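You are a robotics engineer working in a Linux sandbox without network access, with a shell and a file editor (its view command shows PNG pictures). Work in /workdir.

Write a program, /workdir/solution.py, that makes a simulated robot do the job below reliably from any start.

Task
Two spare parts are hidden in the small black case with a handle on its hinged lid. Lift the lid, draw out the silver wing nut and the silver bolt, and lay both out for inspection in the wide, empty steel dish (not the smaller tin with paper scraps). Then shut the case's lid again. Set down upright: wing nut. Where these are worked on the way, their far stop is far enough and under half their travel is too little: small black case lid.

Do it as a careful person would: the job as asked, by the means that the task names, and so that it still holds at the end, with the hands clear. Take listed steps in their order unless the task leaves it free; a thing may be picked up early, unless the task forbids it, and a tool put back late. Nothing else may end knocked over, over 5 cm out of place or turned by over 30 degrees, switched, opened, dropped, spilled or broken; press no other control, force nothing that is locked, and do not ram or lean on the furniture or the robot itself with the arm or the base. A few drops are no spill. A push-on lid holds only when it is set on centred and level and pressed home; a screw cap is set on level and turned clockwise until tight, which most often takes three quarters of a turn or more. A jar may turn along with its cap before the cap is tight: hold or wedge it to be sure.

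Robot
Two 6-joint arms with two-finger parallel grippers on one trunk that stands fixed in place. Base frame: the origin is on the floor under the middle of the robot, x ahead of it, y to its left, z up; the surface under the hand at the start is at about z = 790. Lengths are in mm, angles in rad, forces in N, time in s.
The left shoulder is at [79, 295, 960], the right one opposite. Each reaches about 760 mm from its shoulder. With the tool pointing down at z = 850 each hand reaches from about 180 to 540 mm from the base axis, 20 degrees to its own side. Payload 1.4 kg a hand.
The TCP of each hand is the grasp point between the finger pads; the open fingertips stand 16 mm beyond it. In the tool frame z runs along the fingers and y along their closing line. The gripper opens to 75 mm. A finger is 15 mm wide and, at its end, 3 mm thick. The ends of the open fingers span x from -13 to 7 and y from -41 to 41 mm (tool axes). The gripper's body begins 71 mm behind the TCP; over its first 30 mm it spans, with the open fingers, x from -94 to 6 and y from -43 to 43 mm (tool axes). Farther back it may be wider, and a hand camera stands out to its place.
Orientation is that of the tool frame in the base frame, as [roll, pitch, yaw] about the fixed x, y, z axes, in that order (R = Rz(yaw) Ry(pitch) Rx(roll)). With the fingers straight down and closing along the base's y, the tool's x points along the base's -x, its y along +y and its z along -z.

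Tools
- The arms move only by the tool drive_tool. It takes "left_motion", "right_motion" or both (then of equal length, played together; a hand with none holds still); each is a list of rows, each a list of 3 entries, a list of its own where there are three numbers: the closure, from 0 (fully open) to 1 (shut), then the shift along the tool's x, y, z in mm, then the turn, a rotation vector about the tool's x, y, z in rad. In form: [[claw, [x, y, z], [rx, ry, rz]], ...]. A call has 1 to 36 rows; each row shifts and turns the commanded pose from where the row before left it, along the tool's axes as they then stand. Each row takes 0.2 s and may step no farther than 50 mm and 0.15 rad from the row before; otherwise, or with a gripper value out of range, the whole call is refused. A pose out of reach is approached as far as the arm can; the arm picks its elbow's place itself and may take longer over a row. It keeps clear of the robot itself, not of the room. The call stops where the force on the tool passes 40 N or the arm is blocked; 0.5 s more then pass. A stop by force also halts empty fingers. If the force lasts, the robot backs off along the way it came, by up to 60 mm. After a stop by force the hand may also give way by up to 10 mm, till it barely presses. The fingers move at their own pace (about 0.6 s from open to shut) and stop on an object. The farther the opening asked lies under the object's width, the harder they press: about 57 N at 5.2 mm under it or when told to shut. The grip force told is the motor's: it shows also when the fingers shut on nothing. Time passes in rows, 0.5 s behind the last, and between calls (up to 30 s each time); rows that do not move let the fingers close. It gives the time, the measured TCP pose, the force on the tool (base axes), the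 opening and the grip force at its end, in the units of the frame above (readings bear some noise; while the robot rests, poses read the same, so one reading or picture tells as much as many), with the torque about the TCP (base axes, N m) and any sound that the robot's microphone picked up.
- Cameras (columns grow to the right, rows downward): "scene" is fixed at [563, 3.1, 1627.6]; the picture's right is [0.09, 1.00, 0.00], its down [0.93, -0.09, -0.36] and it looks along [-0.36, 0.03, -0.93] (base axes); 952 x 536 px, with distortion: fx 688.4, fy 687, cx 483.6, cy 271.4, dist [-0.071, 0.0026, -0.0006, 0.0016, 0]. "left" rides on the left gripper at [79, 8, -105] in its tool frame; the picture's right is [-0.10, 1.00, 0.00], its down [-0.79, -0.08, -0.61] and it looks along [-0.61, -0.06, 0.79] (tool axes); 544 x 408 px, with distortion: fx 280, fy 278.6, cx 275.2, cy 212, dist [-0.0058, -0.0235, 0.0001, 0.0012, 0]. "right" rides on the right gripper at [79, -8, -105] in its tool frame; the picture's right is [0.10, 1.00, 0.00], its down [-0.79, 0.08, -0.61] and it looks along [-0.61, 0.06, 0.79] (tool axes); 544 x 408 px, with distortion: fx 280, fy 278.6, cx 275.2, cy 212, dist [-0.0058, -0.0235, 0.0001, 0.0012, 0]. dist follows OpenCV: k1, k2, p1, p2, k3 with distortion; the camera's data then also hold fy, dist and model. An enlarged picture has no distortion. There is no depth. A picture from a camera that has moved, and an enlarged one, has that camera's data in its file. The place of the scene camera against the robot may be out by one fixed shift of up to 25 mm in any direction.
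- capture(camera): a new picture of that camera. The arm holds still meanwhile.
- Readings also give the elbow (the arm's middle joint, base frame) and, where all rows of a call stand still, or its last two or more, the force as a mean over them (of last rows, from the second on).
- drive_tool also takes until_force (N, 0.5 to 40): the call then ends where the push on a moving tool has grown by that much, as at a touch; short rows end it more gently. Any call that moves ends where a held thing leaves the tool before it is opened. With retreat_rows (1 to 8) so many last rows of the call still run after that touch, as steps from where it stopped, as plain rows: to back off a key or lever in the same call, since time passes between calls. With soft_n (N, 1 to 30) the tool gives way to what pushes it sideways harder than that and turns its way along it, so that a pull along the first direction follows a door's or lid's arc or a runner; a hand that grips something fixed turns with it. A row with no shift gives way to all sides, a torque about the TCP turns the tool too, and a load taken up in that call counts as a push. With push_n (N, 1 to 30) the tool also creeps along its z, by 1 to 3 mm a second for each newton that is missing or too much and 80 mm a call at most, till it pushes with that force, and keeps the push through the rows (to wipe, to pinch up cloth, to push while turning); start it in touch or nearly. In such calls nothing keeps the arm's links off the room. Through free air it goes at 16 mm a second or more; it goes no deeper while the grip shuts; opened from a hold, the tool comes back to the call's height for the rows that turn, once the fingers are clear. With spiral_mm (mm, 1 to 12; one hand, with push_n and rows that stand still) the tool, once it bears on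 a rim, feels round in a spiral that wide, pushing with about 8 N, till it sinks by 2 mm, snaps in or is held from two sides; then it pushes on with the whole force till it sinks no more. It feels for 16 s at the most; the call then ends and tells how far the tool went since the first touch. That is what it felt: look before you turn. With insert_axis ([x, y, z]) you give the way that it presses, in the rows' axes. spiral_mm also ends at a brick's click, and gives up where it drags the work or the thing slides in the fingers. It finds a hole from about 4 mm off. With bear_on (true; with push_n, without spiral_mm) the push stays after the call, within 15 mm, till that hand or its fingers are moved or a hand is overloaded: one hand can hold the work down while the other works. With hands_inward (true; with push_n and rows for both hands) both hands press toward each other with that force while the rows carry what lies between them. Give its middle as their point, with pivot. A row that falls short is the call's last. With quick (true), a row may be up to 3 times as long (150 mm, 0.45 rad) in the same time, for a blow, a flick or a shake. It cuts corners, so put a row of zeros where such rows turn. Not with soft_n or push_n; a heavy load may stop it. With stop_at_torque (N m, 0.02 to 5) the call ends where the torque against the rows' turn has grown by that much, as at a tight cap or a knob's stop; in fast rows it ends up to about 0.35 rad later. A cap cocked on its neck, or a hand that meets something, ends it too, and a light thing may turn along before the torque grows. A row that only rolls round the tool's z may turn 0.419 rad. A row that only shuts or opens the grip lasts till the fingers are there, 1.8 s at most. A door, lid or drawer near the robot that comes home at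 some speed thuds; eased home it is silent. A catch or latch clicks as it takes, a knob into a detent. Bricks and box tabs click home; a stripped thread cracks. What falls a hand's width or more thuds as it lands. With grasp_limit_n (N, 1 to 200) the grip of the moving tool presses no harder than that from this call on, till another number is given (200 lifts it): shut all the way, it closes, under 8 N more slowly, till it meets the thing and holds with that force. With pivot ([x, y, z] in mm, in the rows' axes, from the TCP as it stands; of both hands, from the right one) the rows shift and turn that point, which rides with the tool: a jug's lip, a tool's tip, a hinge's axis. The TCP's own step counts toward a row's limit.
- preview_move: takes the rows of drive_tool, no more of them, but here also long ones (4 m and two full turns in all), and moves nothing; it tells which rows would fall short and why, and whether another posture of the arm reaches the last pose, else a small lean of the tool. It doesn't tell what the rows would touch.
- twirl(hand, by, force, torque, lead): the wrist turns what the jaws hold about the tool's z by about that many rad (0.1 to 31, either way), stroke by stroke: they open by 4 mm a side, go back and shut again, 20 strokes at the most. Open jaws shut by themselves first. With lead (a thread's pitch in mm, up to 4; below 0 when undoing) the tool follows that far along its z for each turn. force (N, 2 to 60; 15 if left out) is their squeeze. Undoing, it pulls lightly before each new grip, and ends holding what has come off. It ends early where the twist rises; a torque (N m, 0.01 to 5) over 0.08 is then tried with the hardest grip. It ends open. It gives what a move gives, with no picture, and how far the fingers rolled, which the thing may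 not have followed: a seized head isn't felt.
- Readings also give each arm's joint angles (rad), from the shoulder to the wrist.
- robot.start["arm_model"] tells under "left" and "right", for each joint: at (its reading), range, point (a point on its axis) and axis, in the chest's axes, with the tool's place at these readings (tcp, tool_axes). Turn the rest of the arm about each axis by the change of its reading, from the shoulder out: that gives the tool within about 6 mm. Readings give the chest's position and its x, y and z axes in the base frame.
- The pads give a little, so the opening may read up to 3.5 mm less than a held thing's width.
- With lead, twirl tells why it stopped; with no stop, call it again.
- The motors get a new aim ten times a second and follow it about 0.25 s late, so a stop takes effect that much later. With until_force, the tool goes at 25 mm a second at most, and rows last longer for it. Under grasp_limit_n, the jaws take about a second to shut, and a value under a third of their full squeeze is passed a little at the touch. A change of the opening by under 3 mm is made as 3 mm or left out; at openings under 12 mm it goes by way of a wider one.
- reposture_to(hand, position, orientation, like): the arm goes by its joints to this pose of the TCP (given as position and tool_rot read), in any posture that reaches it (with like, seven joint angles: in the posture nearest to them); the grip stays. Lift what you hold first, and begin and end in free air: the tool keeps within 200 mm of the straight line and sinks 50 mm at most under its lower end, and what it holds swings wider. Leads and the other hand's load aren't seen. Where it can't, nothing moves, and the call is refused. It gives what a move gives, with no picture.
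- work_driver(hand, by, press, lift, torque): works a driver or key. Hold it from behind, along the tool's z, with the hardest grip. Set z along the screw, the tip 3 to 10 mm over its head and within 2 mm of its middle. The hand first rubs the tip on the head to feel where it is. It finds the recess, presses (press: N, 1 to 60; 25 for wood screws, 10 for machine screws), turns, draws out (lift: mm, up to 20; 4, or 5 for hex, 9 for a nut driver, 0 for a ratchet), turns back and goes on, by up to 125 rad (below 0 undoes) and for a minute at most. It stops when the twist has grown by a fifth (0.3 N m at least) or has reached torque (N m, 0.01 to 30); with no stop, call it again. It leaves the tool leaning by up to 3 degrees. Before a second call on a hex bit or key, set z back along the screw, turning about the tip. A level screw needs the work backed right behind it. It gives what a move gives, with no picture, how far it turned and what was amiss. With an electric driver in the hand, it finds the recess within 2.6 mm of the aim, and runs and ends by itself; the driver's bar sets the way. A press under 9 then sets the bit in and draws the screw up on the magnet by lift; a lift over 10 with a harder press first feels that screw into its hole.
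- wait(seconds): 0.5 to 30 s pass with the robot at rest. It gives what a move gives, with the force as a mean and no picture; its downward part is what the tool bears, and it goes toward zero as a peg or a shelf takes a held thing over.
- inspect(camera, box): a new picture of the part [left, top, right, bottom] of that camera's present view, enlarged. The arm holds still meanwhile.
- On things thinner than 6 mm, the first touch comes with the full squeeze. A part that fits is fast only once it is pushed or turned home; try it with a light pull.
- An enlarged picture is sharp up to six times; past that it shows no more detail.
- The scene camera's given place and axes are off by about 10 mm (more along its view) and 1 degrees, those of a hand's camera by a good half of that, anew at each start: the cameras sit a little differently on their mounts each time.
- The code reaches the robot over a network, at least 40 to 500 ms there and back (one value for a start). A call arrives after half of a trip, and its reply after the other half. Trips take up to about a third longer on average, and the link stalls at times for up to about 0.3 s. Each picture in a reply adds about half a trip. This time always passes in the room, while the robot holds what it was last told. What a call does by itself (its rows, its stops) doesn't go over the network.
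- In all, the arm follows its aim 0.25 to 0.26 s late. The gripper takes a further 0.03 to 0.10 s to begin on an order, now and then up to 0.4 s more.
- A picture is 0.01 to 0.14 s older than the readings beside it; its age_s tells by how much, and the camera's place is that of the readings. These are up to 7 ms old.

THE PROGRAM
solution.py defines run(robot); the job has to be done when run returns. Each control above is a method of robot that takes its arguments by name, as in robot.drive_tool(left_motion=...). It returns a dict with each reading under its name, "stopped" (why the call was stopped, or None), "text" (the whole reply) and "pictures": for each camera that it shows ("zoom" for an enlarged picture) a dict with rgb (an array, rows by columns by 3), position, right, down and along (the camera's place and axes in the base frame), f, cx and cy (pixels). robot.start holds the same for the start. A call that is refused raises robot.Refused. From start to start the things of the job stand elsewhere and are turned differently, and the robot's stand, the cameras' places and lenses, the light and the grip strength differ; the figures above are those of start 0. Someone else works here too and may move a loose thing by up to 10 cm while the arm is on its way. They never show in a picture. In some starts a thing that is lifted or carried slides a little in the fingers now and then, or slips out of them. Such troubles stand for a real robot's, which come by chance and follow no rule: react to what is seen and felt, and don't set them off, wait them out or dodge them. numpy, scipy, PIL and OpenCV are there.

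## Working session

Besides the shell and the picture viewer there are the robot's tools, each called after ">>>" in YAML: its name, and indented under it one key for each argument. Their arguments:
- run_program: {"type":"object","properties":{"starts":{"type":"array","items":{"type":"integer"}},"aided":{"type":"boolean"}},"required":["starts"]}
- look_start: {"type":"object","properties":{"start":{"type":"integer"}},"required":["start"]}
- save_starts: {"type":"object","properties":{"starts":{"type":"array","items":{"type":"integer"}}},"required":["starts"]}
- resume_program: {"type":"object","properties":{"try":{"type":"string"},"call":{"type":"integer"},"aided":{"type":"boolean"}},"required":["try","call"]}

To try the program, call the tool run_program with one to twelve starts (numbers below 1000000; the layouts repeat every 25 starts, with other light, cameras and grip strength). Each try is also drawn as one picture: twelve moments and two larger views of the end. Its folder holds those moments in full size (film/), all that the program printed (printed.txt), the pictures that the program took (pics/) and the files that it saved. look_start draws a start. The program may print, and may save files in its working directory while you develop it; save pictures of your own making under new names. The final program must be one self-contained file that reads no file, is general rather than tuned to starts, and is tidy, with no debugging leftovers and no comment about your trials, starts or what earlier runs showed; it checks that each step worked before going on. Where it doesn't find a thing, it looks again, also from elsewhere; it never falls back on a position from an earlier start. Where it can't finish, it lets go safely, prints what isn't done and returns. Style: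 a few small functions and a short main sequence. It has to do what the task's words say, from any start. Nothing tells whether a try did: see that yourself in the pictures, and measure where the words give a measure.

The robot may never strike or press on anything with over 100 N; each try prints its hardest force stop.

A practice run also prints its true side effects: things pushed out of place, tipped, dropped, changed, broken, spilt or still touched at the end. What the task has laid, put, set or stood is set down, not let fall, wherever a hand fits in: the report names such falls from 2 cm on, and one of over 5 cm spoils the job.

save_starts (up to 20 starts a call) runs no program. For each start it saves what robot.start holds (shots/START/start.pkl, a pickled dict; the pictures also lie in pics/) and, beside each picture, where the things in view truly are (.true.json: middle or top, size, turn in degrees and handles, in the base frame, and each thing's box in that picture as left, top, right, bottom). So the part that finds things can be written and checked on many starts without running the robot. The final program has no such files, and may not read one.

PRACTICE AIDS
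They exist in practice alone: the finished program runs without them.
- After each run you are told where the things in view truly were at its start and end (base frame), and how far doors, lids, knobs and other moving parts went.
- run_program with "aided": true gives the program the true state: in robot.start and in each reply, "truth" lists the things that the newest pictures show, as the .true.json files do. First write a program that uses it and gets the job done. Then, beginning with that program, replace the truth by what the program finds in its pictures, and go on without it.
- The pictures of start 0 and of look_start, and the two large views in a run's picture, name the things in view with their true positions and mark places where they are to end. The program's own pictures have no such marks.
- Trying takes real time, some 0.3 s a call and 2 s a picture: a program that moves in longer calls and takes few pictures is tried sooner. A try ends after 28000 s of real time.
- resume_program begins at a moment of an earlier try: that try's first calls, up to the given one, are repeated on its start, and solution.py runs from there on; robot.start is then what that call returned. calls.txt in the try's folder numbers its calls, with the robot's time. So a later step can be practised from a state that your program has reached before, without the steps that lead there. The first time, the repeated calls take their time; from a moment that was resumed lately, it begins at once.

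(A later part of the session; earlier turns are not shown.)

```bash
cd /workdir && cat src/job.py
```

```text
# ---------------------------------------------------------------- the job

PARK = {"left": tool_at((200, 450, 990)), "right": tool_at((200, -450, 990))}
PARTS = NUT, BOLT


class Lookout:
    """Moves the hands about and keeps the bench up to date with what the cameras show."""

    def __init__(self, robot):
        self.robot, self.bench = robot, Bench()
        self.arms = [Arm(robot, side) for side in PARK]
        self.left, self.load, self.first_edges, self.troubles = self.arms[0], None, None, 0

    def move(self, arm, goal, opening=None):
        points, part = hand_points(max(arm.asked, opening or 0)), None
        if self.load and self.load.arm is arm:
            part = self.load.part
            points = np.vstack([points, apply(self.load.grasp.held, part.points)])
        known = self.bench.case is not None and self.bench.dish is not None
        arm.go(*(self.bench.route(arm, goal, points, part) if known else [goal]), opening=opening)

    def park(self, but=None):
        for arm in self.arms:
            if arm is not but and np.linalg.norm((arm.aim - PARK[arm.side])[:3, 3]) > 50:
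                self.move(arm, PARK[arm.side])

    def travel(self, arm, goal, opening=None):
        """Move one hand to a pose by a free way, with the other one parked."""
        self.park(but=arm)
        self.move(arm, goal, opening)

    def scene(self):
        return View(self.robot.capture(camera="scene")["pictures"]["scene"])

    def wide_views(self):
        """Pictures of the whole bench, from ever new places."""
        if not self.load:
            self.park()
            yield self.scene()
        for arm, share in product([self.load.arm] if self.load else self.arms, (0.1, 0.9, 0.5)):
            self.travel(arm, arm.facing(np.array([330, share * arm.chain.points[0][1], TABLE + 190])))
            yield self.scene()
            yield arm.look()

    def survey(self):
        """Find the case and the dish afresh."""
        missing = {"dish"} if self.load else {"case", "dish"}
        for view in self.wide_views():
            case, dish = search_case(view), search_dish(view)
            if case:
                self.bench.update("case", level(case.frame, TABLE))
                self.bench.lid = case.lid
                missing.discard("case")
            if dish is not None:
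                self.bench.update("dish", level(dish, TABLE))
                missing.discard("dish")
            if not missing:
                break
        else:
            raise Trouble(f"the {missing.pop()} is not to be seen")
        if not self.load:
            self.park()
            edges = table_edges(view if view.tool is None else self.scene())
            self.first_edges = edges if self.first_edges is None else self.first_edges
            self.bench.free = free_spots(edges, self.bench.case, self.bench.dish)
            for arm in self.arms:
                arm.has_bearings = False

    def adopt(self, arm, holder, frame):
        """Note where a hand sees the case or the dish; its height, and at first its place, set the arm right."""
        way = (getattr(self.bench, holder) - frame)[:3, 3]
        if arm.has_bearings or np.linalg.norm(way[:2]) > 45:
            way[:2] = 0
        arm.rebase(way)
        self.bench.update(holder, shift(*way) @ frame)

    def see_case(self, arm, **search):
        fit = read_case(arm.look(), self.bench.case, **search)
        print('  case', arm.side, round(fit.share, 2), round(fit.lid), (fit.frame - self.bench.case)[:3, 3])
        if fit.share < 0.7:
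            raise Trouble("the case is not where it was")
        self.adopt(arm, "case", fit.frame)
        self.bench.lid = fit.lid

    def see_dish(self, arm):
        frame, share = fit_dish(arm.look(), self.bench.dish, 48, 8 if arm.has_bearings else 20)
        print('  dish', arm.side, round(share, 2), (frame - self.bench.dish)[:3, 3])
        if share < 0.72:
            raise Trouble("the dish is not where it was")
        self.adopt(arm, "dish", frame)

    def view_case(self):
        self.travel(self.left, self.bench.case @ tool_at((0, -5, 155), -90, -20), OPEN)
        heights = (-8, 0, 8) if self.left.has_bearings else (-20, -10, 0, 10, 20)
        self.see_case(self.left, search=48, yaws=(-8, 0, 8), heights=heights, tilt=0.04)

    def look_down_on(self, point, arms=None):
        """Bring a hand camera over a point, from another side after each trouble; returns the arm."""
        arms = sorted(arms or self.arms, key=lambda arm: np.linalg.norm(point - arm.chain.points[0]))
        for back, arm, swing in product((0, 50, 110), arms, ((0, 35, -35)[self.troubles % 3], 0)):
            place = np.r_[point[:2] - back * arm.outward(point), TABLE + 135]
            goal = arm.facing(place, 5 + back / 4) @ turn("z", swing)
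            if arm.reaches(goal, room=0.08) and self.bench.clearance(apply(goal, hand_points(OPEN))) > 12:
                self.travel(arm, goal, OPEN)
                return arm
        raise Trouble(f"no hand gets over {point.round()}")

    def view_dish(self, arms=None):
        arm = self.look_down_on(self.bench.dish[:3, 3], arms)
        self.see_dish(arm)
        return arm

    def take_bearings(self, arm):
        if arm is self.left and not arm.has_bearings:
            self.view_case()
        elif not arm.has_bearings:
            self.view_dish([arm])

    def spot_part(self, arm, part, ground, reach, depth=2.0, rest=None):
        """Look closely for a part around the origin of a surface's frame; notes where it lies."""
        view, holder = arm.zoom(ground[:3, 3] + (0, 0, 8), 0.7 * reach + 26), self.bench.holder(ground)
        if holder != "table":
            view.clear = view.clear * view.cover(self.bench.mouth(holder))
        for other, lying in self.bench.parts.items():
            for body in other.bodies if other is not part else []:
                view.hide(apply(lying.spot @ other.rests[lying.rest], body))
        spot, found, score = find_part(view, part, ground, reach, depth, rest)
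        print('  part', part.name, holder, reach, rest, round(score, 2), spot[:3, 3], round(heading(spot)), found)
        if score < (0.45 if rest is None else 0.36):
            return False
        self.bench.parts[part] = Lying(spot, found)
        return True

    def see_again(self, arm, part, reach, depth=2.0):
        spot, rest = self.bench.parts.pop(part)
        if not self.spot_part(arm, part, spot, reach, depth, rest):
            raise Trouble(f"the {part.name} is not where it was")
        return self.bench.parts[part].spot

    def search_in_case(self, part):
        ys = (-30, 30) if part is NUT else (30, -30)
        return any(self.spot_part(self.left, part, self.bench.floor("case") @ shift(y=y), 32) for y in ys)

    def search_in_dish(self, arm, part):
        return self.spot_part(arm, part, self.bench.floor("dish"), 54)

    def search_on_table(self, part):
        self.park()
        cells = np.dstack([GRID, np.full(GRID.shape[:2], TABLE)])
        taken = (self.bench.beside_case(cells) < 4) | (self.bench.from_dish_middle(cells) < RIM_RADIUS)
        for place in new_things(self.first_edges, table_edges(self.scene()), taken):
            print('  new thing', place[:3, 3])
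            arm = min(self.arms, key=lambda arm: np.linalg.norm(place[:3, 3] - arm.chain.points[0]))
            self.take_bearings(arm)
            if self.spot_part(self.look_down_on(place[:3, 3], [arm]), part, place, 30, 3.0):
                return True
        return False


class Job(Lookout):
    """The steps of the job."""

    def __init__(self, robot):
        super().__init__(robot)
        self.last_holder, self.set_down = dict.fromkeys(PARTS, "case"), set()

    # -- the lid

    def on_lid(self, point, angle, pitch, back=0.0):
        return self.bench.case @ tool_at(apply(lid_frame(angle), point), -90, pitch) @ shift(z=-back)

    def at_handle(self, angle, back=3.0):
        return self.on_lid(HANDLE, angle, -45 + 0.45 * angle, back)

    def over_handle(self, angle):
        """Where the fingers leave the handle of the raised lid without brushing the lid."""
        return self.at_handle(angle, 68) @ shift(y=8) @ turn("x", -12)

    def raise_by_handle(self):
        """Lead the handle up between half shut fingers: a pinch would drag the light case along."""
        arm = self.left
        self.travel(arm, self.at_handle(0, 50), 34)
        self.see_case(arm, heights=(-7, 0, 7), tilt=0.02)
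        if self.bench.lid > 10:
            return
        arm.approach(self.at_handle(0, 18), self.at_handle(0))
        arm.go(opening=16)
        arm.go(*[self.at_handle(a) for a in range(5, 85, 5)])
        arm.go(opening=22)
        arm.go(self.at_handle(80, 15), self.over_handle(80), step=12)
        self.bench.lid = 74

    def lower_by_handle(self):
        arm, angle = self.left, self.bench.lid
        self.travel(arm, self.over_handle(angle), 26)
        arm.go(self.at_handle(angle, 20), self.at_handle(angle), step=12)
        arm.go(opening=16)
        arm.go(*[self.at_handle(a) for a in np.r_[np.arange(angle, 22, -5), 19, 17, np.arange(15, -2, -0.35)]])
        arm.go(opening=34)
        arm.go(self.at_handle(0, 50), step=15)
        self.bench.lid = 0

    def swing_by_edge(self, goal):
        """Straddle the raised lid's free edge and lead it to an angle."""
        arm = self.left
        self.travel(arm, self.on_lid(LID_EDGE, self.bench.lid, -20, 42), 46)
        self.see_case(arm, heights=(0,), tilt=0.02)
        angle = self.bench.lid
        if angle < 40:
            return
        lead = shift(y=14 if goal > angle else -16)
        arm.go(self.on_lid(LID_EDGE, angle, -20), step=15)
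        arm.go(self.on_lid(LID_EDGE, goal, -20) @ lead, step=8)
        arm.go(self.on_lid(LID_EDGE, goal, -20), self.on_lid(LID_EDGE, goal, -20, 42), step=12)
        self.bench.lid = goal

    def open_lid(self):
        for _ in range(4):
            self.view_case()
            if self.bench.lid > 95:
                return
            if self.bench.lid < 20:
                self.raise_by_handle()
            self.swing_by_edge(100)
        raise Trouble("the lid does not stay open")

    def shut_lid(self):
        for _ in range(5):
            self.view_case()
            if self.bench.lid < 5:
                return
            if self.bench.lid > 84:
                self.swing_by_edge(75)
            else:
                self.lower_by_handle()
        raise Trouble("the lid does not shut")

    # -- the parts

    def locate(self, part):
        """Look for a part in the case, in the dish and on the table, first where it was last."""
        self.set_down.discard(part)
        for holder in sorted(("table", "dish", "case"), key=lambda holder: holder != self.last_holder[part]):
            if holder == "case":
                self.open_lid()
                found = self.search_in_case(part)
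                for other in PARTS:
                    if other is not part and other not in self.bench.parts and self.last_holder[other] == "case":
                        self.search_in_case(other)
            else:
                found = self.search_in_dish(self.view_dish(), part) if holder == "dish" else self.search_on_table(part)
            if found:
                return
        raise Trouble(f"the {part.name} is not to be seen")

    def see_holder(self, arm, holder):
        if holder == "case":
            self.see_case(arm, tilt=0.02)
        if holder == "dish":
            self.see_dish(arm)

    def straddle(self, arm, part, grasp):
        """From just above a part, lower the open fingers to both sides of it until they are seen well placed."""
        correction = np.eye(4)
        for _ in range(4):
            spot = self.see_again(arm, part, 8)
            goal = spot @ grasp.tool @ correction
            arm.settle(above(goal, LOW))
            if grasp.hold.rise:
                arm.sink(goal, (17, 10, 4, 0))
                height = 0
            else:
                height = arm.touch_down(goal)
            print('  touch', round(height, 1), 'reading', (inv(goal) @ arm.tool)[:3, 3])
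            if self.spot_part(arm, part, spot @ shift(z=min(height, 7)), 8, 2.0, self.bench.parts[part].rest):
                miss = (inv(self.bench.parts[part].spot @ grasp.tool) @ arm.tool)[:3, 3]
                print('  miss', miss)
                if abs(miss[0]) < grasp.hold.slack and miss[2] > -4:
                    return
                correction = correction @ shift(*-0.7 * miss * (1, 1, bool(grasp.hold.rise)))
            elif height < 7:
                return
            arm.go(above(arm.aim, LOW + 16), step=12)
        raise Trouble(f"the fingers do not get round the {part.name}")

    def pick(self, move):
        arm, part, grasp = move[:3]
        self.take_bearings(arm)
        spot = self.bench.parts[part].spot
        self.last_holder[part] = self.bench.holder(spot)
        self.travel(arm, hover(spot @ grasp.tool), grasp.hold.opening)
        self.see_holder(arm, self.last_holder[part])
        goal = self.see_again(arm, part, 24, 3.0) @ grasp.tool
        if self.bench.clearance(apply(goal, hand_points(grasp.hold.opening)), part) < -4:
            raise Trouble(f"the {part.name} has been moved")
        arm.approach(hover(goal), above(goal, LOW + 12), above(goal, LOW))
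        self.straddle(arm, part, grasp)
        arm.go(opening=0)
        print('  grip', arm.opening)
        del self.bench.parts[part]
        if not max(0.4, grasp.hold.width - 5) < arm.opening < grasp.hold.width + 4:
            arm.go(opening=grasp.hold.opening)
            raise Trouble(f"the fingers did not shut on the {part.name}")
        self.load = move
        arm.go(above(arm.aim, LOW + 10), hover(arm.aim), step=12)
        print('  lifted', arm.opening)

    def carry(self):
        """Bring the held part over the place where it is to be set down, and note that place."""
        arm, part, grasp, rest, planned = self.load
        for place in (planned, None, None):
            self.bench.parts.pop(part, None)
            place = (place or self.bench.gain(arm, part, grasp, rest) or self.bench.relay(self.arms, arm, part, grasp, rest)
                     or self.bench.any_place(arm, part, grasp, rest))
            if not place:
                raise Trouble(f"there is no place for the {part.name}")
            self.travel(arm, hover(place.spot @ setting_down(part, grasp, place.rest)))
            self.bench.parts[part] = place
            self.see_holder(arm, self.bench.holder(place.spot))
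            if apart(self.bench.parts[part].spot, place.spot) < 25:
                break
            for other in PARTS:
                if other is not part and self.laid_out(other):
                    self.search_in_dish(arm, other)

    def place(self):
        arm, part, grasp = self.load[:3]
        self.carry()
        spot, rest = self.bench.parts.pop(part)
        goal = spot @ setting_down(part, grasp, rest)
        arm.approach(above(goal, LOW + 12), above(goal, LOW))
        height = arm.touch_down(goal)
        print('  touched', round(height, 1), (inv(goal) @ arm.tool)[:3, 3], arm.opening)
        if height > 20 or arm.opening < 0.4:
            raise Trouble(f"the {part.name} did not come down on its place")
        self.release()
        self.last_holder[part] = self.bench.holder(spot)
        if not self.spot_part(arm, part, spot, 18, 3.0):
            raise Trouble(f"the {part.name} is not where it was set down")
        self.set_down.add(part)

    def release(self):
        """Ease the push on the part that has been set down, open the fingers and raise them."""
        arm, grasp = self.load.arm, self.load.grasp
        arm.go(above(arm.aim, 6))
        arm.go(opening=max(grasp.hold.opening, 27))
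        self.load = None
        arm.go(above(arm.aim, LOW), hover(arm.aim), step=12)

    def laid_out(self, part):
        lying = self.bench.parts.get(part)
        return bool(lying) and lying.rest == UPRIGHT and self.bench.holder(lying.spot) == "dish"

    def lay_out(self, part):
        """Bring a part into the dish; one that has fallen in is taken up and set down properly."""
        for _ in range(7):
            if self.load:
                self.place()
            if part not in self.bench.parts:
                self.locate(part)
            if self.laid_out(part) and part in self.set_down:
                return
            if self.bench.holder(self.bench.parts[part].spot) == "case" and self.bench.lid < 95:
                self.open_lid()
            move = self.bench.next_move(self.arms, part)
            if not move and self.laid_out(part):
                return
            if not move:
                del self.bench.parts[part]
                raise Trouble(f"no hand can take the {part.name} where it lies")
            print('grasp', part.name, move.arm.side, move.grasp.hold.point, np.degrees(Rot.from_matrix(move.grasp.tool[:3, :3]).as_euler('xyz')), move.place.spot[:2, 3], move.place.rest)
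            self.pick(move)
        raise Trouble(f"the {part.name} does not get into the dish")

    def review(self):
        """Look once more at what lies in the dish."""
        arm = self.view_dish()
        for part in filter(self.laid_out, PARTS):
            if not self.spot_part(arm, part, self.bench.parts.pop(part).spot, 14):
                self.search_in_dish(arm, part)

    # -- when something goes wrong

    def recover(self):
        """Draw the hands clear, note a lost part and look at the bench afresh."""
        self.load = self.load and self.load._replace(place=None)
        if self.load and self.load.arm.opening < 0.4:
            self.last_holder[self.load.part] = self.bench.holder(self.load.arm.tool)
            self.bench.parts.pop(self.load.part, None)
            self.load = None
        for arm in self.arms:
            if arm.aim[2, 3] < CARRY:
                arm.go(hover(arm.aim), step=12)
            elif arm.aim[2, 3] < TABLE + 135 and not self.load:
                arm.go(arm.aim @ shift(z=-50), opening=max(arm.asked, 26), step=15)
        self.survey()

    def let_go(self):
        """Lower a part that is still held until it rests on whatever is under it, and leave it there."""
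        arm = self.load.arm
        free = arm.lag()[2, 3]
        while arm.lag()[2, 3] > free - 10 and arm.aim[2, 3] > TABLE - 30:
            arm.go(above(arm.aim, -8))
        self.release()

    def persist(self, step, *arguments, tries=6):
        """Do a step, recovering and trying again after each trouble; tells whether it got done."""
        for attempt in range(tries):
            try:
                if attempt:
                    self.recover()
                step(*arguments)
                return True
            except (Trouble, self.robot.Refused) as trouble:
                print(f"Trouble: {trouble}.")
                self.troubles += 1
        if self.load and step != self.let_go:
            self.persist(self.let_go, tries=2)
        return False

    def undone(self):
        missing = [f"the {part.name} is not laid out in the dish" for part in PARTS if not self.laid_out(part)]
        return missing + ["the lid is not shut"] * bool(self.bench.lid > 5)


def run(robot):
    job = Job(robot)
    if job.persist(job.survey, tries=2):
        for _ in range(3):
            for part in (NUT, BOLT, NUT):
                job.persist(job.lay_out, part)
            job.persist(job.shut_lid)
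            job.persist(job.review)
            if not job.undone():
                break
    job.persist(job.park)
    print("Not done: " + "; ".join(job.undone()) + "." if job.undone() else "Done.")
```

```bash
cd /workdir && cat src/vision.py src/fingers.py src/case.py src/dish.py src/table.py
```

```text
# ---------------------------------------------------------------- pictures

class View:
    """A picture freed of lens distortion, with its camera's pose in the base frame."""

    def __init__(self, picture, mount=np.eye(4)):
        axes = np.array([picture["right"], picture["down"], picture["along"]], float).T
        self.given = pose(picture["position"], Rot.from_matrix(axes).as_matrix())
        self.camera = self.given @ mount
        f = picture["f"]
        self.K = np.array([[f, 0, picture["cx"]], [0, picture.get("fy", f), picture["cy"]], [0, 0, 1]])
        rgb = np.asarray(picture["rgb"], np.float32)
        self.clear = np.ones(rgb.shape[:2], np.float32)
        if picture.get("dist") is not None:
            maps = cv2.initUndistortRectifyMap(self.K, np.array(picture["dist"], float), None, self.K,
                                               rgb.shape[1::-1], cv2.CV_32FC1)
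            rgb = np.maximum(cv2.remap(rgb, *maps, cv2.INTER_CUBIC, borderMode=cv2.BORDER_REPLICATE), 0)
            self.clear = cv2.remap(self.clear, *maps, cv2.INTER_NEAREST)
        self.rgb, self.grey = rgb, rgb.mean(axis=2)
        self.tool = None

    def project(self, points):
        local = (np.asarray(points, float) - self.camera[:3, 3]) @ self.camera[:3, :3]
        return local[..., :2] / np.maximum(local[..., 2:], 1.0) * self.K[[0, 1], [0, 1]] + self.K[:2, 2]

    def on_plane(self, pixels, frame, height=0.0):
        """Where the rays of these pixels meet a level plane of a frame, in that frame."""
        eye = inv(frame) @ self.camera
        flat = (np.asarray(pixels, float) - self.K[:2, 2]) / self.K[[0, 1], [0, 1]]
        rays = flat @ eye[:3, :2].T + eye[:3, 2]
        return eye[:3, 3] + rays * (height - eye[2, 3]) / rays[..., 2:]

    def scale(self, point):
        """Pixels per mm at a point."""
        return self.K[0, 0] / max((point - self.camera[:3, 3]) @ self.camera[:3, 2], 1.0)

    def hide(self, points, margin=2.0):
        """Mark what lies behind a convex body as not visible."""
        self.clear = self.clear * (1 - self.cover(points, margin))

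    def cover(self, points, margin=0.0):
        mask = np.zeros(self.grey.shape, np.uint8)
        hull = cv2.convexHull(np.clip(self.project(points), -2e4, 2e4).astype(np.float32))
        hull = np.round(hull * 16).astype(np.int32)
        cv2.fillConvexPoly(mask, hull, 1, shift=4)
        if margin:
            width = int(np.ceil(2 * margin * self.scale(np.mean(points, axis=0))))
            cv2.polylines(mask, [hull], True, 1, min(width, 200), shift=4)
        return mask

    def from_above(self, frame, xs, ys, height=0.0):
        """The picture laid onto a level plane of a frame: brightness and visibility, [x, y]."""
        grid = np.stack(np.broadcast_arrays(xs[:, None], ys[None], height), -1)
        pixels = self.project(apply(frame, grid))
        return sample(self.grey, pixels), sample(self.clear, pixels) > 0.99


def sample(image, pixels):
    """Image values at any pixel positions; zero outside."""
    flat = np.clip(np.reshape(pixels, (-1, 2)), -9, 9999).astype(np.float32)
    rows = np.pad(flat, ((0, 1024 - len(flat) % 1024), (0, 0))).reshape(-1, 1024, 2)
    values = cv2.remap(image, rows, None, cv2.INTER_LINEAR).reshape((-1,) + image.shape[2:])
    return values[:len(flat)].reshape(np.shape(pixels)[:-1] + image.shape[2:])


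def along_line(view, points, gap):
    """Points every few pixels along a line in space, with the line's normals in the picture."""
    pixels = view.project(points)
    run = np.r_[0, np.cumsum(np.linalg.norm(np.diff(pixels, axis=0), axis=1) + 1e-9)]
    at = np.arange(gap / 2, min(run[-1], 2e4), gap)
    k = np.searchsorted(run, at) - 1
    share = ((at - run[k]) / (run[k + 1] - run[k]))[:, None]
    way = (pixels[k + 1] - pixels[k]) / (run[k + 1] - run[k])[:, None]
    return points[k] * (1 - share) + points[k + 1] * share, way[:, ::-1] * [1, -1]


def outline(view, points, gap=4.0):
    """Points on the outline of a convex body, with outward normals in the picture."""
    order = cv2.convexHull(view.project(points).astype(np.float32), returnPoints=False).ravel()
    return along_line(view, points[np.r_[order, order[0]]], gap)


def find_steps(view, pixels, normals, reach):
    """How far along each normal the picture steps from dark to light, and how clear the step is."""
    steps = np.arange(-reach - 2, reach + 2.01, 0.5)
    lines = pixels[:, None] + steps[:, None] * normals[:, None]
    side = normals[:, None, ::-1] * [1, -1]
    profile = sum(sample(view.grey, lines + k * side) for k in (-1, 0, 1)) / 3
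    rise = gaussian_filter1d(profile, 1.6, axis=1, order=1, mode="nearest")
    rise *= sample(view.clear, lines) > 0.99
    merit = rise / (np.roll(profile, 4, axis=1) + 60) * np.exp(-0.5 * (steps / (reach + 1)) ** 2)
    row = np.arange(len(pixels))
    k = 4 + merit[:, 4:-4].argmax(axis=1)
    for _ in range(2):
        k += (rise[row, k + 1] > rise[row, k]).astype(int) - (rise[row, k - 1] > rise[row, k])
    a, b, c = rise[row, k - 1], rise[row, k], rise[row, k + 1]
    peak = np.clip(0.5 * (a - c) / np.minimum(a - 2 * b + c, -1e-6), -1, 1)
    return steps[k] + 0.5 * peak, np.clip(b / 4 - 0.3, 0, 1) * (np.minimum(a, c) > 0)


def fit_edges(view, edges, spread, reaches, finder=find_steps):
    """Fit a model to the edges of a picture.

    edges(v) gives, for the model's parameters v, a function from parameters to points in space
    and those points' normals in the picture; spread says how far each parameter may stray.
    Returns the parameters and the share of the points that lie on an edge.
    """
    spread = np.array(spread, float)
    v, share = np.zeros(len(spread)), 0.0
    for reach in reaches:
        points, normals = edges(v)
        pixels = view.project(points(v))
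        seen = sample(view.clear, pixels) > 0.99
        if seen.sum() < 20:
            return v, 0.0
        offset, weight = finder(view, pixels, normals, reach)
        J = np.stack([((view.project(points(v + d)) - pixels) * normals).sum(1) / 0.01
                      for d in np.diag(0.01 * spread)], axis=1)
        step = np.zeros(len(v))
        for loose in (reach, reach / 2, reach / 4, reach / 4, reach / 6, reach / 6):
            w = seen * weight / (1 + ((offset - J @ step) / loose) ** 2) ** 2 / (0.5 + reach / 4) ** 2
            step = np.linalg.solve(J.T @ (J * w[:, None]) + np.eye(len(v)), J.T @ (w * offset) - v / spread)
        v = v + step * spread
        share = np.mean((np.abs(offset - J @ step) < 1.0)[seen] & (weight[seen] > 0))
    return v, share


def edge_field(view, blur, spread, faint=0.03):
    """Direction of the picture's edges, whichever side is lighter, as (cos, sin) of twice the normal's angle."""
    smooth = cv2.GaussianBlur(np.log(view.grey + 20), (0, 0), max(blur, 0.6))
    gy, gx = np.array(np.gradient(smooth)) * max(blur, 0.6) * 2.5 * view.clear
    tensor = cv2.GaussianBlur(np.dstack([gx * gx - gy * gy, 2 * gx * gy, gx * gx + gy * gy]), (0, 0), spread)
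    return (tensor[..., :2] / (tensor[..., 2:] + (2 * faint) ** 2) * view.clear[..., None]).astype(np.float32)


def agreement(field, pixels, normals):
    """For each point, 1 on an edge with this normal, -1 on one across it, 0 on a plain surface."""
    doubled = np.stack([normals[:, 0] ** 2 - normals[:, 1] ** 2, 2 * normals[:, 0] * normals[:, 1]], -1)
    return (sample(field, pixels) * doubled.astype(np.float32)).sum(-1)


def climb(score, v, steps, rounds=12):
    """Parameters near v with a higher score; score takes rows of parameters."""
    v, steps = np.array(v, float), np.array(steps, float)
    ways = np.mgrid[(slice(-1, 2),) * len(v)].reshape(len(v), -1).T
    for _ in range(rounds):
        scores = score(v + ways * steps)
        best = scores.argmax()
        v = v + ways[best] * steps
        steps *= 0.9 if ways[best].any() else 0.5
    return v, scores[best]


def twists(rows):
    """Poses from rows of shifts and rotation vectors."""
    T = np.tile(np.eye(4), (len(rows), 1, 1))
    T[:, :3, :3], T[:, :3, 3] = Rot.from_rotvec(rows[:, 3:6]).as_matrix(), rows[:, :3]
    return T


def circle(radius, z, count=48):
    a = np.linspace(0, 2 * np.pi, count + 1)
    return np.c_[radius * np.cos(a), radius * np.sin(a), np.full(count + 1, z)]
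# ---------------------------------------------------------------- the hand in its own picture

# A finger's outline as its camera sees it: x, y outward from the pad, z (tool frame).
FINGER = np.array([[6.5, 21.2, -44.5], [6.5, 7.8, -12.5], [6.5, 2.5, 16], [6.5, 0.2, 16], [-3.5, 0.2, 16],
                   [-8.5, 0.2, 12.5], [-17.4, 0.3, 1.2], [-29.5, 1, -11.2], [-40.7, 1.8, -24.5]])
TIP = 16.0


def finger(opening, side, points=FINGER):
    return (points + [0, opening / 2, 0]) * [1, side, 1]


def hide_hand(view, opening):
    root = np.r_[FINGER[:2], FINGER[6:], [[6.5, 0, -60], [6.5, 30, -64], [-70, 0, -60], [-70, 28, -60]]]
    for side in (-1, 1):
        view.hide(apply(view.tool, finger(opening, side, FINGER[1:7])), 1.5)
        view.hide(apply(view.tool, finger(opening, side, root)), 1.5)
    view.hide(apply(view.tool, [[x, y, z] for x in (-20, 15) for y in (-70, 70) for z in (-90, -64)]))


def step_score(view, pixels, normals, gap):
    """Evidence for an outline: how much of it is lighter just outside than just inside."""
    light, dark = (sample(view.grey, pixels + k * gap * normals) for k in (1, -1))
    seen = np.minimum(*(sample(view.clear, pixels + k * gap * normals) for k in (1, -1))) > 0.99
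    step = np.clip(np.log((light + 10) / (dark + 10)) / 0.7, -1, 1)
    return ((step - 0.25) * seen).sum(-1)


def fit_mount(view, opening):
    """The hand camera's true pose in the tool frame, from the outline of the fingers."""
    lines = [along_line(view, apply(view.tool, finger(opening, side)[::-side]), 3.0) for side in (-1, 1)]
    points, normals = (np.vstack(part) for part in zip(*lines))
    local = apply(inv(view.camera), points)
    tries = np.mgrid[-14:15:2, -14:15:2, -20:21:4].reshape(3, -1).T
    pixels = view.project(apply(view.camera, local + tries[:, None]))
    first = shift(*tries[step_score(view, pixels, normals, 3).argmax()])

    def placed(v):
        return apply(view.camera @ twist(v) @ first, local)

    v, share = fit_edges(view, lambda v: (placed, normals), [6, 6, 6, 0.01, 0.01, 0.01], (6, 4, 2, 2))
    return inv(view.tool) @ view.camera @ inv(twist(v) @ first), share
# ---------------------------------------------------------------- the case

# Case frame: origin in the middle of its foot, x toward the hinge, z up.
HINGE = np.array([41.0, 0.0, 36.0])
HANDLE = np.array([0.0, 0.0, 78.0])
LID_EDGE = np.array([-41.0, 0.0, 41.0])
CASE_FLOOR = 4.0
CaseFit = namedtuple("CaseFit", "evidence share frame lid")


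def rounded_block(half_x, half_y, low, high, corner, low_edge, high_edge):
    """Points on a block with rounded corners and edges."""
    points = []
    for z, edge, up in ((low, low_edge, 1), (high, high_edge, -1)):
        for b in np.linspace(0, np.pi / 2, 4):
            radius = corner - edge * (1 - np.sin(b))
            for a in np.radians(np.arange(7.5, 360, 15)):
                points.append([np.sign(np.cos(a)) * (half_x - corner) + radius * np.cos(a),
                               np.sign(np.sin(a)) * (half_y - corner) + radius * np.sin(a),
                               z + up * edge * (1 - np.cos(b))])
    return np.array(points)


def block(xs, ys, zs):
    return np.array([[x, y, z] for x in xs for y in ys for z in zs], float)


BASE = rounded_block(40.1, 69.8, 0, 35, 5, 2, 0)
LID = rounded_block(40.7, 70.6, 36.6, 47.6, 4.8, 2.8, 3.5)
BARS = [block((-4, 4), ys, zs) for ys, zs in (((-40, 40), (72, 82)), ((-40, -30), (46, 80)), ((30, 40), (46, 80)))]


def lid_frame(angle):
    return shift(*HINGE) @ turn("y", angle) @ shift(*-HINGE)


def case_outline(view, frame, angle):
    """Sharp outline points of base and lid, each in its own frame, and their normals in the picture."""
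    lid = frame @ lid_frame(angle)
    in_front = apply(inv(lid), view.camera[:3, 3])[2] > 42
    handle = np.max([view.cover(apply(lid, bar)) for bar in BARS], axis=0) * in_front
    found = []
    for own, body, other in ((frame, BASE, view.cover(apply(lid, LID), 1)), (lid, LID, view.cover(apply(frame, BASE)))):
        points, normals = outline(view, apply(own, body), max(2.0, 3 * view.scale(frame[:3, 3])))
        free = sample((handle | other).astype(np.float32), view.project(points) + 1.5 * normals) < 0.01
        points = apply(inv(own), points)
        in_gap = (angle > 20) & (np.hypot(*(points - HINGE)[:, ::2].T) < 9) & (np.abs(points[:, 1]) < 64)
        free &= (points[:, 2] > 12) & ~in_gap
        found.append((points[free], normals[free]))
    return found[0][0], found[1][0], np.vstack([found[0][1], found[1][1]])


def dark_area(view, frame, angle):
    """Square mm that are darker than the table inside the case's silhouette, less those that are not."""
    grey, seen = view.from_above(frame, *[np.arange(-160, 161, 8.0)] * 2)
    table = np.percentile(grey[seen], 70) if seen.any() else 255
    inside = view.cover(apply(frame, BASE)) | view.cover(apply(frame @ lid_frame(angle), LID))
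    dark = np.clip((0.62 - view.grey / table) / 0.15, -1, 1)
    return (dark * inside * view.clear).sum() / view.scale(frame[:3, 3]) ** 2


def fit_case(view, frame, angles, search, yaws, tilt):
    """Pose of the case and angle of its lid near a guess, and the share of its outline that fits."""
    mm = view.scale(frame[:3, 3])
    moves = np.mgrid[-search:search + 1:4, -search:search + 1:4, 0:1].reshape(3, -1).T
    tries = []
    for angle, yaw in product(angles, yaws):
        turned = frame @ turn("z", yaw)
        base, lid, normals = case_outline(view, turned, angle)
        points = np.vstack([base, apply(lid_frame(angle), lid)])[::3]
        score = step_score(view, view.project(apply(turned, points + moves[:, None])), normals[::3], max(3, 4 * mm))
        tries.append((score.max(), turned @ shift(*moves[score.argmax()]), angle))
    _, frame, angle = max(tries, key=lambda t: t[0])

    def edges(v):
        base, lid, normals = case_outline(view, frame @ twist(v), angle + v[6])
        return (lambda u: apply(frame @ twist(u), np.vstack([base, apply(lid_frame(angle + u[6]), lid)]))), normals

    reaches = [max(2, round(r * mm)) for r in (9, 7, 5, 3, 2, 1, 1)]
    v, share = fit_edges(view, edges, [9, 9, 7, tilt, tilt, 0.06, 5 if len(angles) > 1 else 0.3], reaches)
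    frame, angle = frame @ twist(v), angle + v[6]
    base, lid, _ = case_outline(view, frame, angle)
    length = sample(view.clear, view.project(apply(frame, np.vstack([base, apply(lid_frame(angle), lid)])))).sum()
    return CaseFit((share - 0.6) * length + dark_area(view, frame, angle) / 120, share, frame, angle)


def read_case(view, frame, search=24, yaws=(0,), heights=(-10, 0, 10), tilt=0.03):
    """The best fit of the case with its lid shut, ajar or at its stop."""
    return max((fit_case(view, frame @ shift(z=height), angles, search, yaws, tilt)
                for height, angles in product(heights, ([0], range(42, 96, 4), [100]))), key=lambda fit: fit.evidence)


def search_case(view):
    """The case anywhere on the table, or None."""
    xs, ys = np.arange(200, 700, 2.0), np.arange(-450, 500, 2.0)
    grey, seen = view.from_above(np.eye(4), xs, ys, TABLE + 40)
    dark = (seen & (grey < 0.55 * np.percentile(grey[seen], 65))).astype(np.uint8)
    dark = cv2.morphologyEx(cv2.morphologyEx(dark, cv2.MORPH_CLOSE, np.ones((5, 5))), cv2.MORPH_OPEN, np.ones((7, 7)))
    fits = []
    for blob in cv2.findContours(dark, cv2.RETR_EXTERNAL, cv2.CHAIN_APPROX_NONE)[0]:
        if 5000 < 4 * cv2.contourArea(blob) < 32000:
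            (j, i), _, _ = cv2.minAreaRect(blob)
            guess = shift(xs[0] + 2 * i, ys[0] + 2 * j, TABLE)
            fit = max((fit_case(view, guess @ shift(z=height), [lid], 48, range(-48, 49, 8), 0.04)
                       for height, lid in product((-20, 0, 20), (0, 66, 74, 82, 100))), key=lambda fit: fit.evidence)
            if fit.share > 0.85 and sample(view.clear, view.project(apply(fit.frame, BASE))).mean() > 0.9:
                fits.append(fit)
    return max(fits, key=lambda fit: fit.share, default=None)
# ---------------------------------------------------------------- the dish

# Dish frame: origin in the middle of its foot, z up.
RIM_RADIUS, RIM_HEIGHT = 74.0, 41.0
FLOOR_RADIUS, DISH_FLOOR = 63.5, 14.0


def dish_lines(view, frame):
    """Visible points on the dish's rim and round its floor, in its own frame, and their normals in the picture."""
    gap = 5 * view.scale(frame[:3, 3])
    rim, floor = (along_line(view, apply(frame, circle(*c)), gap)
                  for c in ((RIM_RADIUS, RIM_HEIGHT), (FLOOR_RADIUS, DISH_FLOOR)))
    inside = np.linalg.norm(view.on_plane(view.project(floor[0]), frame, RIM_HEIGHT)[:, :2], axis=1) < RIM_RADIUS - 3
    return apply(inv(frame), np.vstack([rim[0], floor[0][inside]])), np.vstack([rim[1], floor[1][inside]])


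def find_ridges(view, pixels, normals, reach):
    """How far along each normal the picture changes most, and how clearly."""
    steps = np.arange(-reach - 4, reach + 4.01, 0.5)
    lines = pixels[:, None] + steps[:, None] * normals[:, None]
    side = normals[:, None, ::-1] * [1, -1]
    profile = np.log(sum(sample(view.grey, lines + k * side) for k in (-1, 0, 1)) / 3 + 20)
    change = np.abs(gaussian_filter1d(profile, 1.2, axis=1, order=1, mode="nearest")) * (sample(view.clear, lines) > 0.99)
    change = gaussian_filter1d(change, 3.0, axis=1, mode="nearest")
    k = 8 + (change * np.exp(-0.5 * (steps / (reach + 1)) ** 2))[:, 8:-8].argmax(axis=1)
    return steps[k], np.clip(change[np.arange(len(k)), k] / 0.02 - 0.3, 0, 1)


def fit_dish(view, frame, search=30.0, depth=6.0):
    """Pose of the dish near a guess, and the share of its lines that lie on edges."""
    mm = view.scale(frame[:3, 3])
    field = edge_field(view, 0.7 * mm, 2 * mm)
    for reach in (search, 12):
        points, normals = dish_lines(view, frame)
        moves = np.mgrid[-reach:reach + 1:3, -reach:reach + 1:3, -depth:depth + 1:depth].reshape(3, -1).T
        score = agreement(field, view.project(apply(frame, points + moves[:, None])), normals).sum(1)
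        frame = frame @ shift(*moves[score.argmax()])

    def edges(v):
        points, normals = dish_lines(view, frame @ twist(np.r_[v, 0]))
        return (lambda u: apply(frame @ twist(np.r_[u, 0]), points)), normals

    reaches = [max(2, round(r * mm)) for r in (5, 4, 3, 2, 2)]
    v, _ = fit_edges(view, edges, [6, 6, depth, 0.04, 0.04], reaches, find_ridges)
    frame = frame @ twist(np.r_[v, 0])
    points, normals = dish_lines(view, frame)
    pixels = view.project(apply(frame, points))
    seen = sample(view.clear, pixels) > 0.99
    hits = agreement(edge_field(view, 0.5 * mm, mm), pixels, normals)[seen] > 0.4
    return frame, hits.sum() / max(seen.sum(), 60)


def search_dish(view):
    """The dish anywhere on the table, or None."""
    middle = shift(420, 0, TABLE)
    mm = view.scale(middle[:3, 3])
    field = edge_field(view, 0.7 * mm, 3 * mm)
    points, normals = dish_lines(view, middle)
    spots = np.mgrid[-160:201:5, -400:401:5, 0:1].reshape(3, -1).T
    scores = agreement(field, view.project(apply(middle, points + spots[:, None])), normals).sum(1)
    fits = []
    for _ in range(4):
        best = spots[scores.argmax()]
        fits.append(fit_dish(view, middle @ shift(*best), 24, 25))
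        scores[np.linalg.norm(spots - best, axis=1) < 60] = -np.inf
    frame, share = max(fits, key=lambda fit: fit[1])
    return frame if share > 0.7 else None
# ---------------------------------------------------------------- the table

GRID = np.mgrid[160:720:2, -520:520:2].transpose(1, 2, 0).astype(float)


def table_edges(view):
    """How steeply the brightness changes at each cell of the table; unseen cells count as edges."""
    grey, seen = view.from_above(np.eye(4), GRID[:, 0, 0], GRID[0, :, 1], TABLE)
    return np.where(seen, np.hypot(*np.gradient(cv2.GaussianBlur(np.log(grey + 20), (0, 0), 1.0))), 1.0)


def free_spots(edges, case, dish):
    """Plain places on the table beside the case and the dish, no nearer to the robot than these stand."""
    room = 2 * cv2.distanceTransform((edges < 0.045).astype(np.uint8), cv2.DIST_L2, 5)
    (case_x, case_y), (dish_x, dish_y) = case[:2, 3], dish[:2, 3]
    low = min(case_x - 40, dish_x - FLOOR_RADIUS) + 25, min(dish_y, case_y - 190)
    high = max(case_x, dish_x) + 40, max(dish_y, case_y + 190)
    good = (room > 34) & ((GRID > low) & (GRID < high)).all(-1)
    return GRID[::10, ::10][good[::10, ::10]]


def new_things(before, edges, taken):
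    """Places on the table, but for the cells that are taken, where edges have appeared; the clearest first."""
    fresh = np.clip(edges - cv2.dilate(before, np.ones((3, 3))) - 0.03, 0, 0.08) * ~taken * (edges < 1)
    mass, places = cv2.GaussianBlur(fresh, (0, 0), 5), []
    while mass.max() > 0.002 and len(places) < 4:
        x, y = GRID[np.unravel_index(mass.argmax(), mass.shape)]
        mass[np.linalg.norm(GRID - (x, y), axis=-1) < 40] = 0
        places.append(shift(x, y, TABLE))
    return places
```

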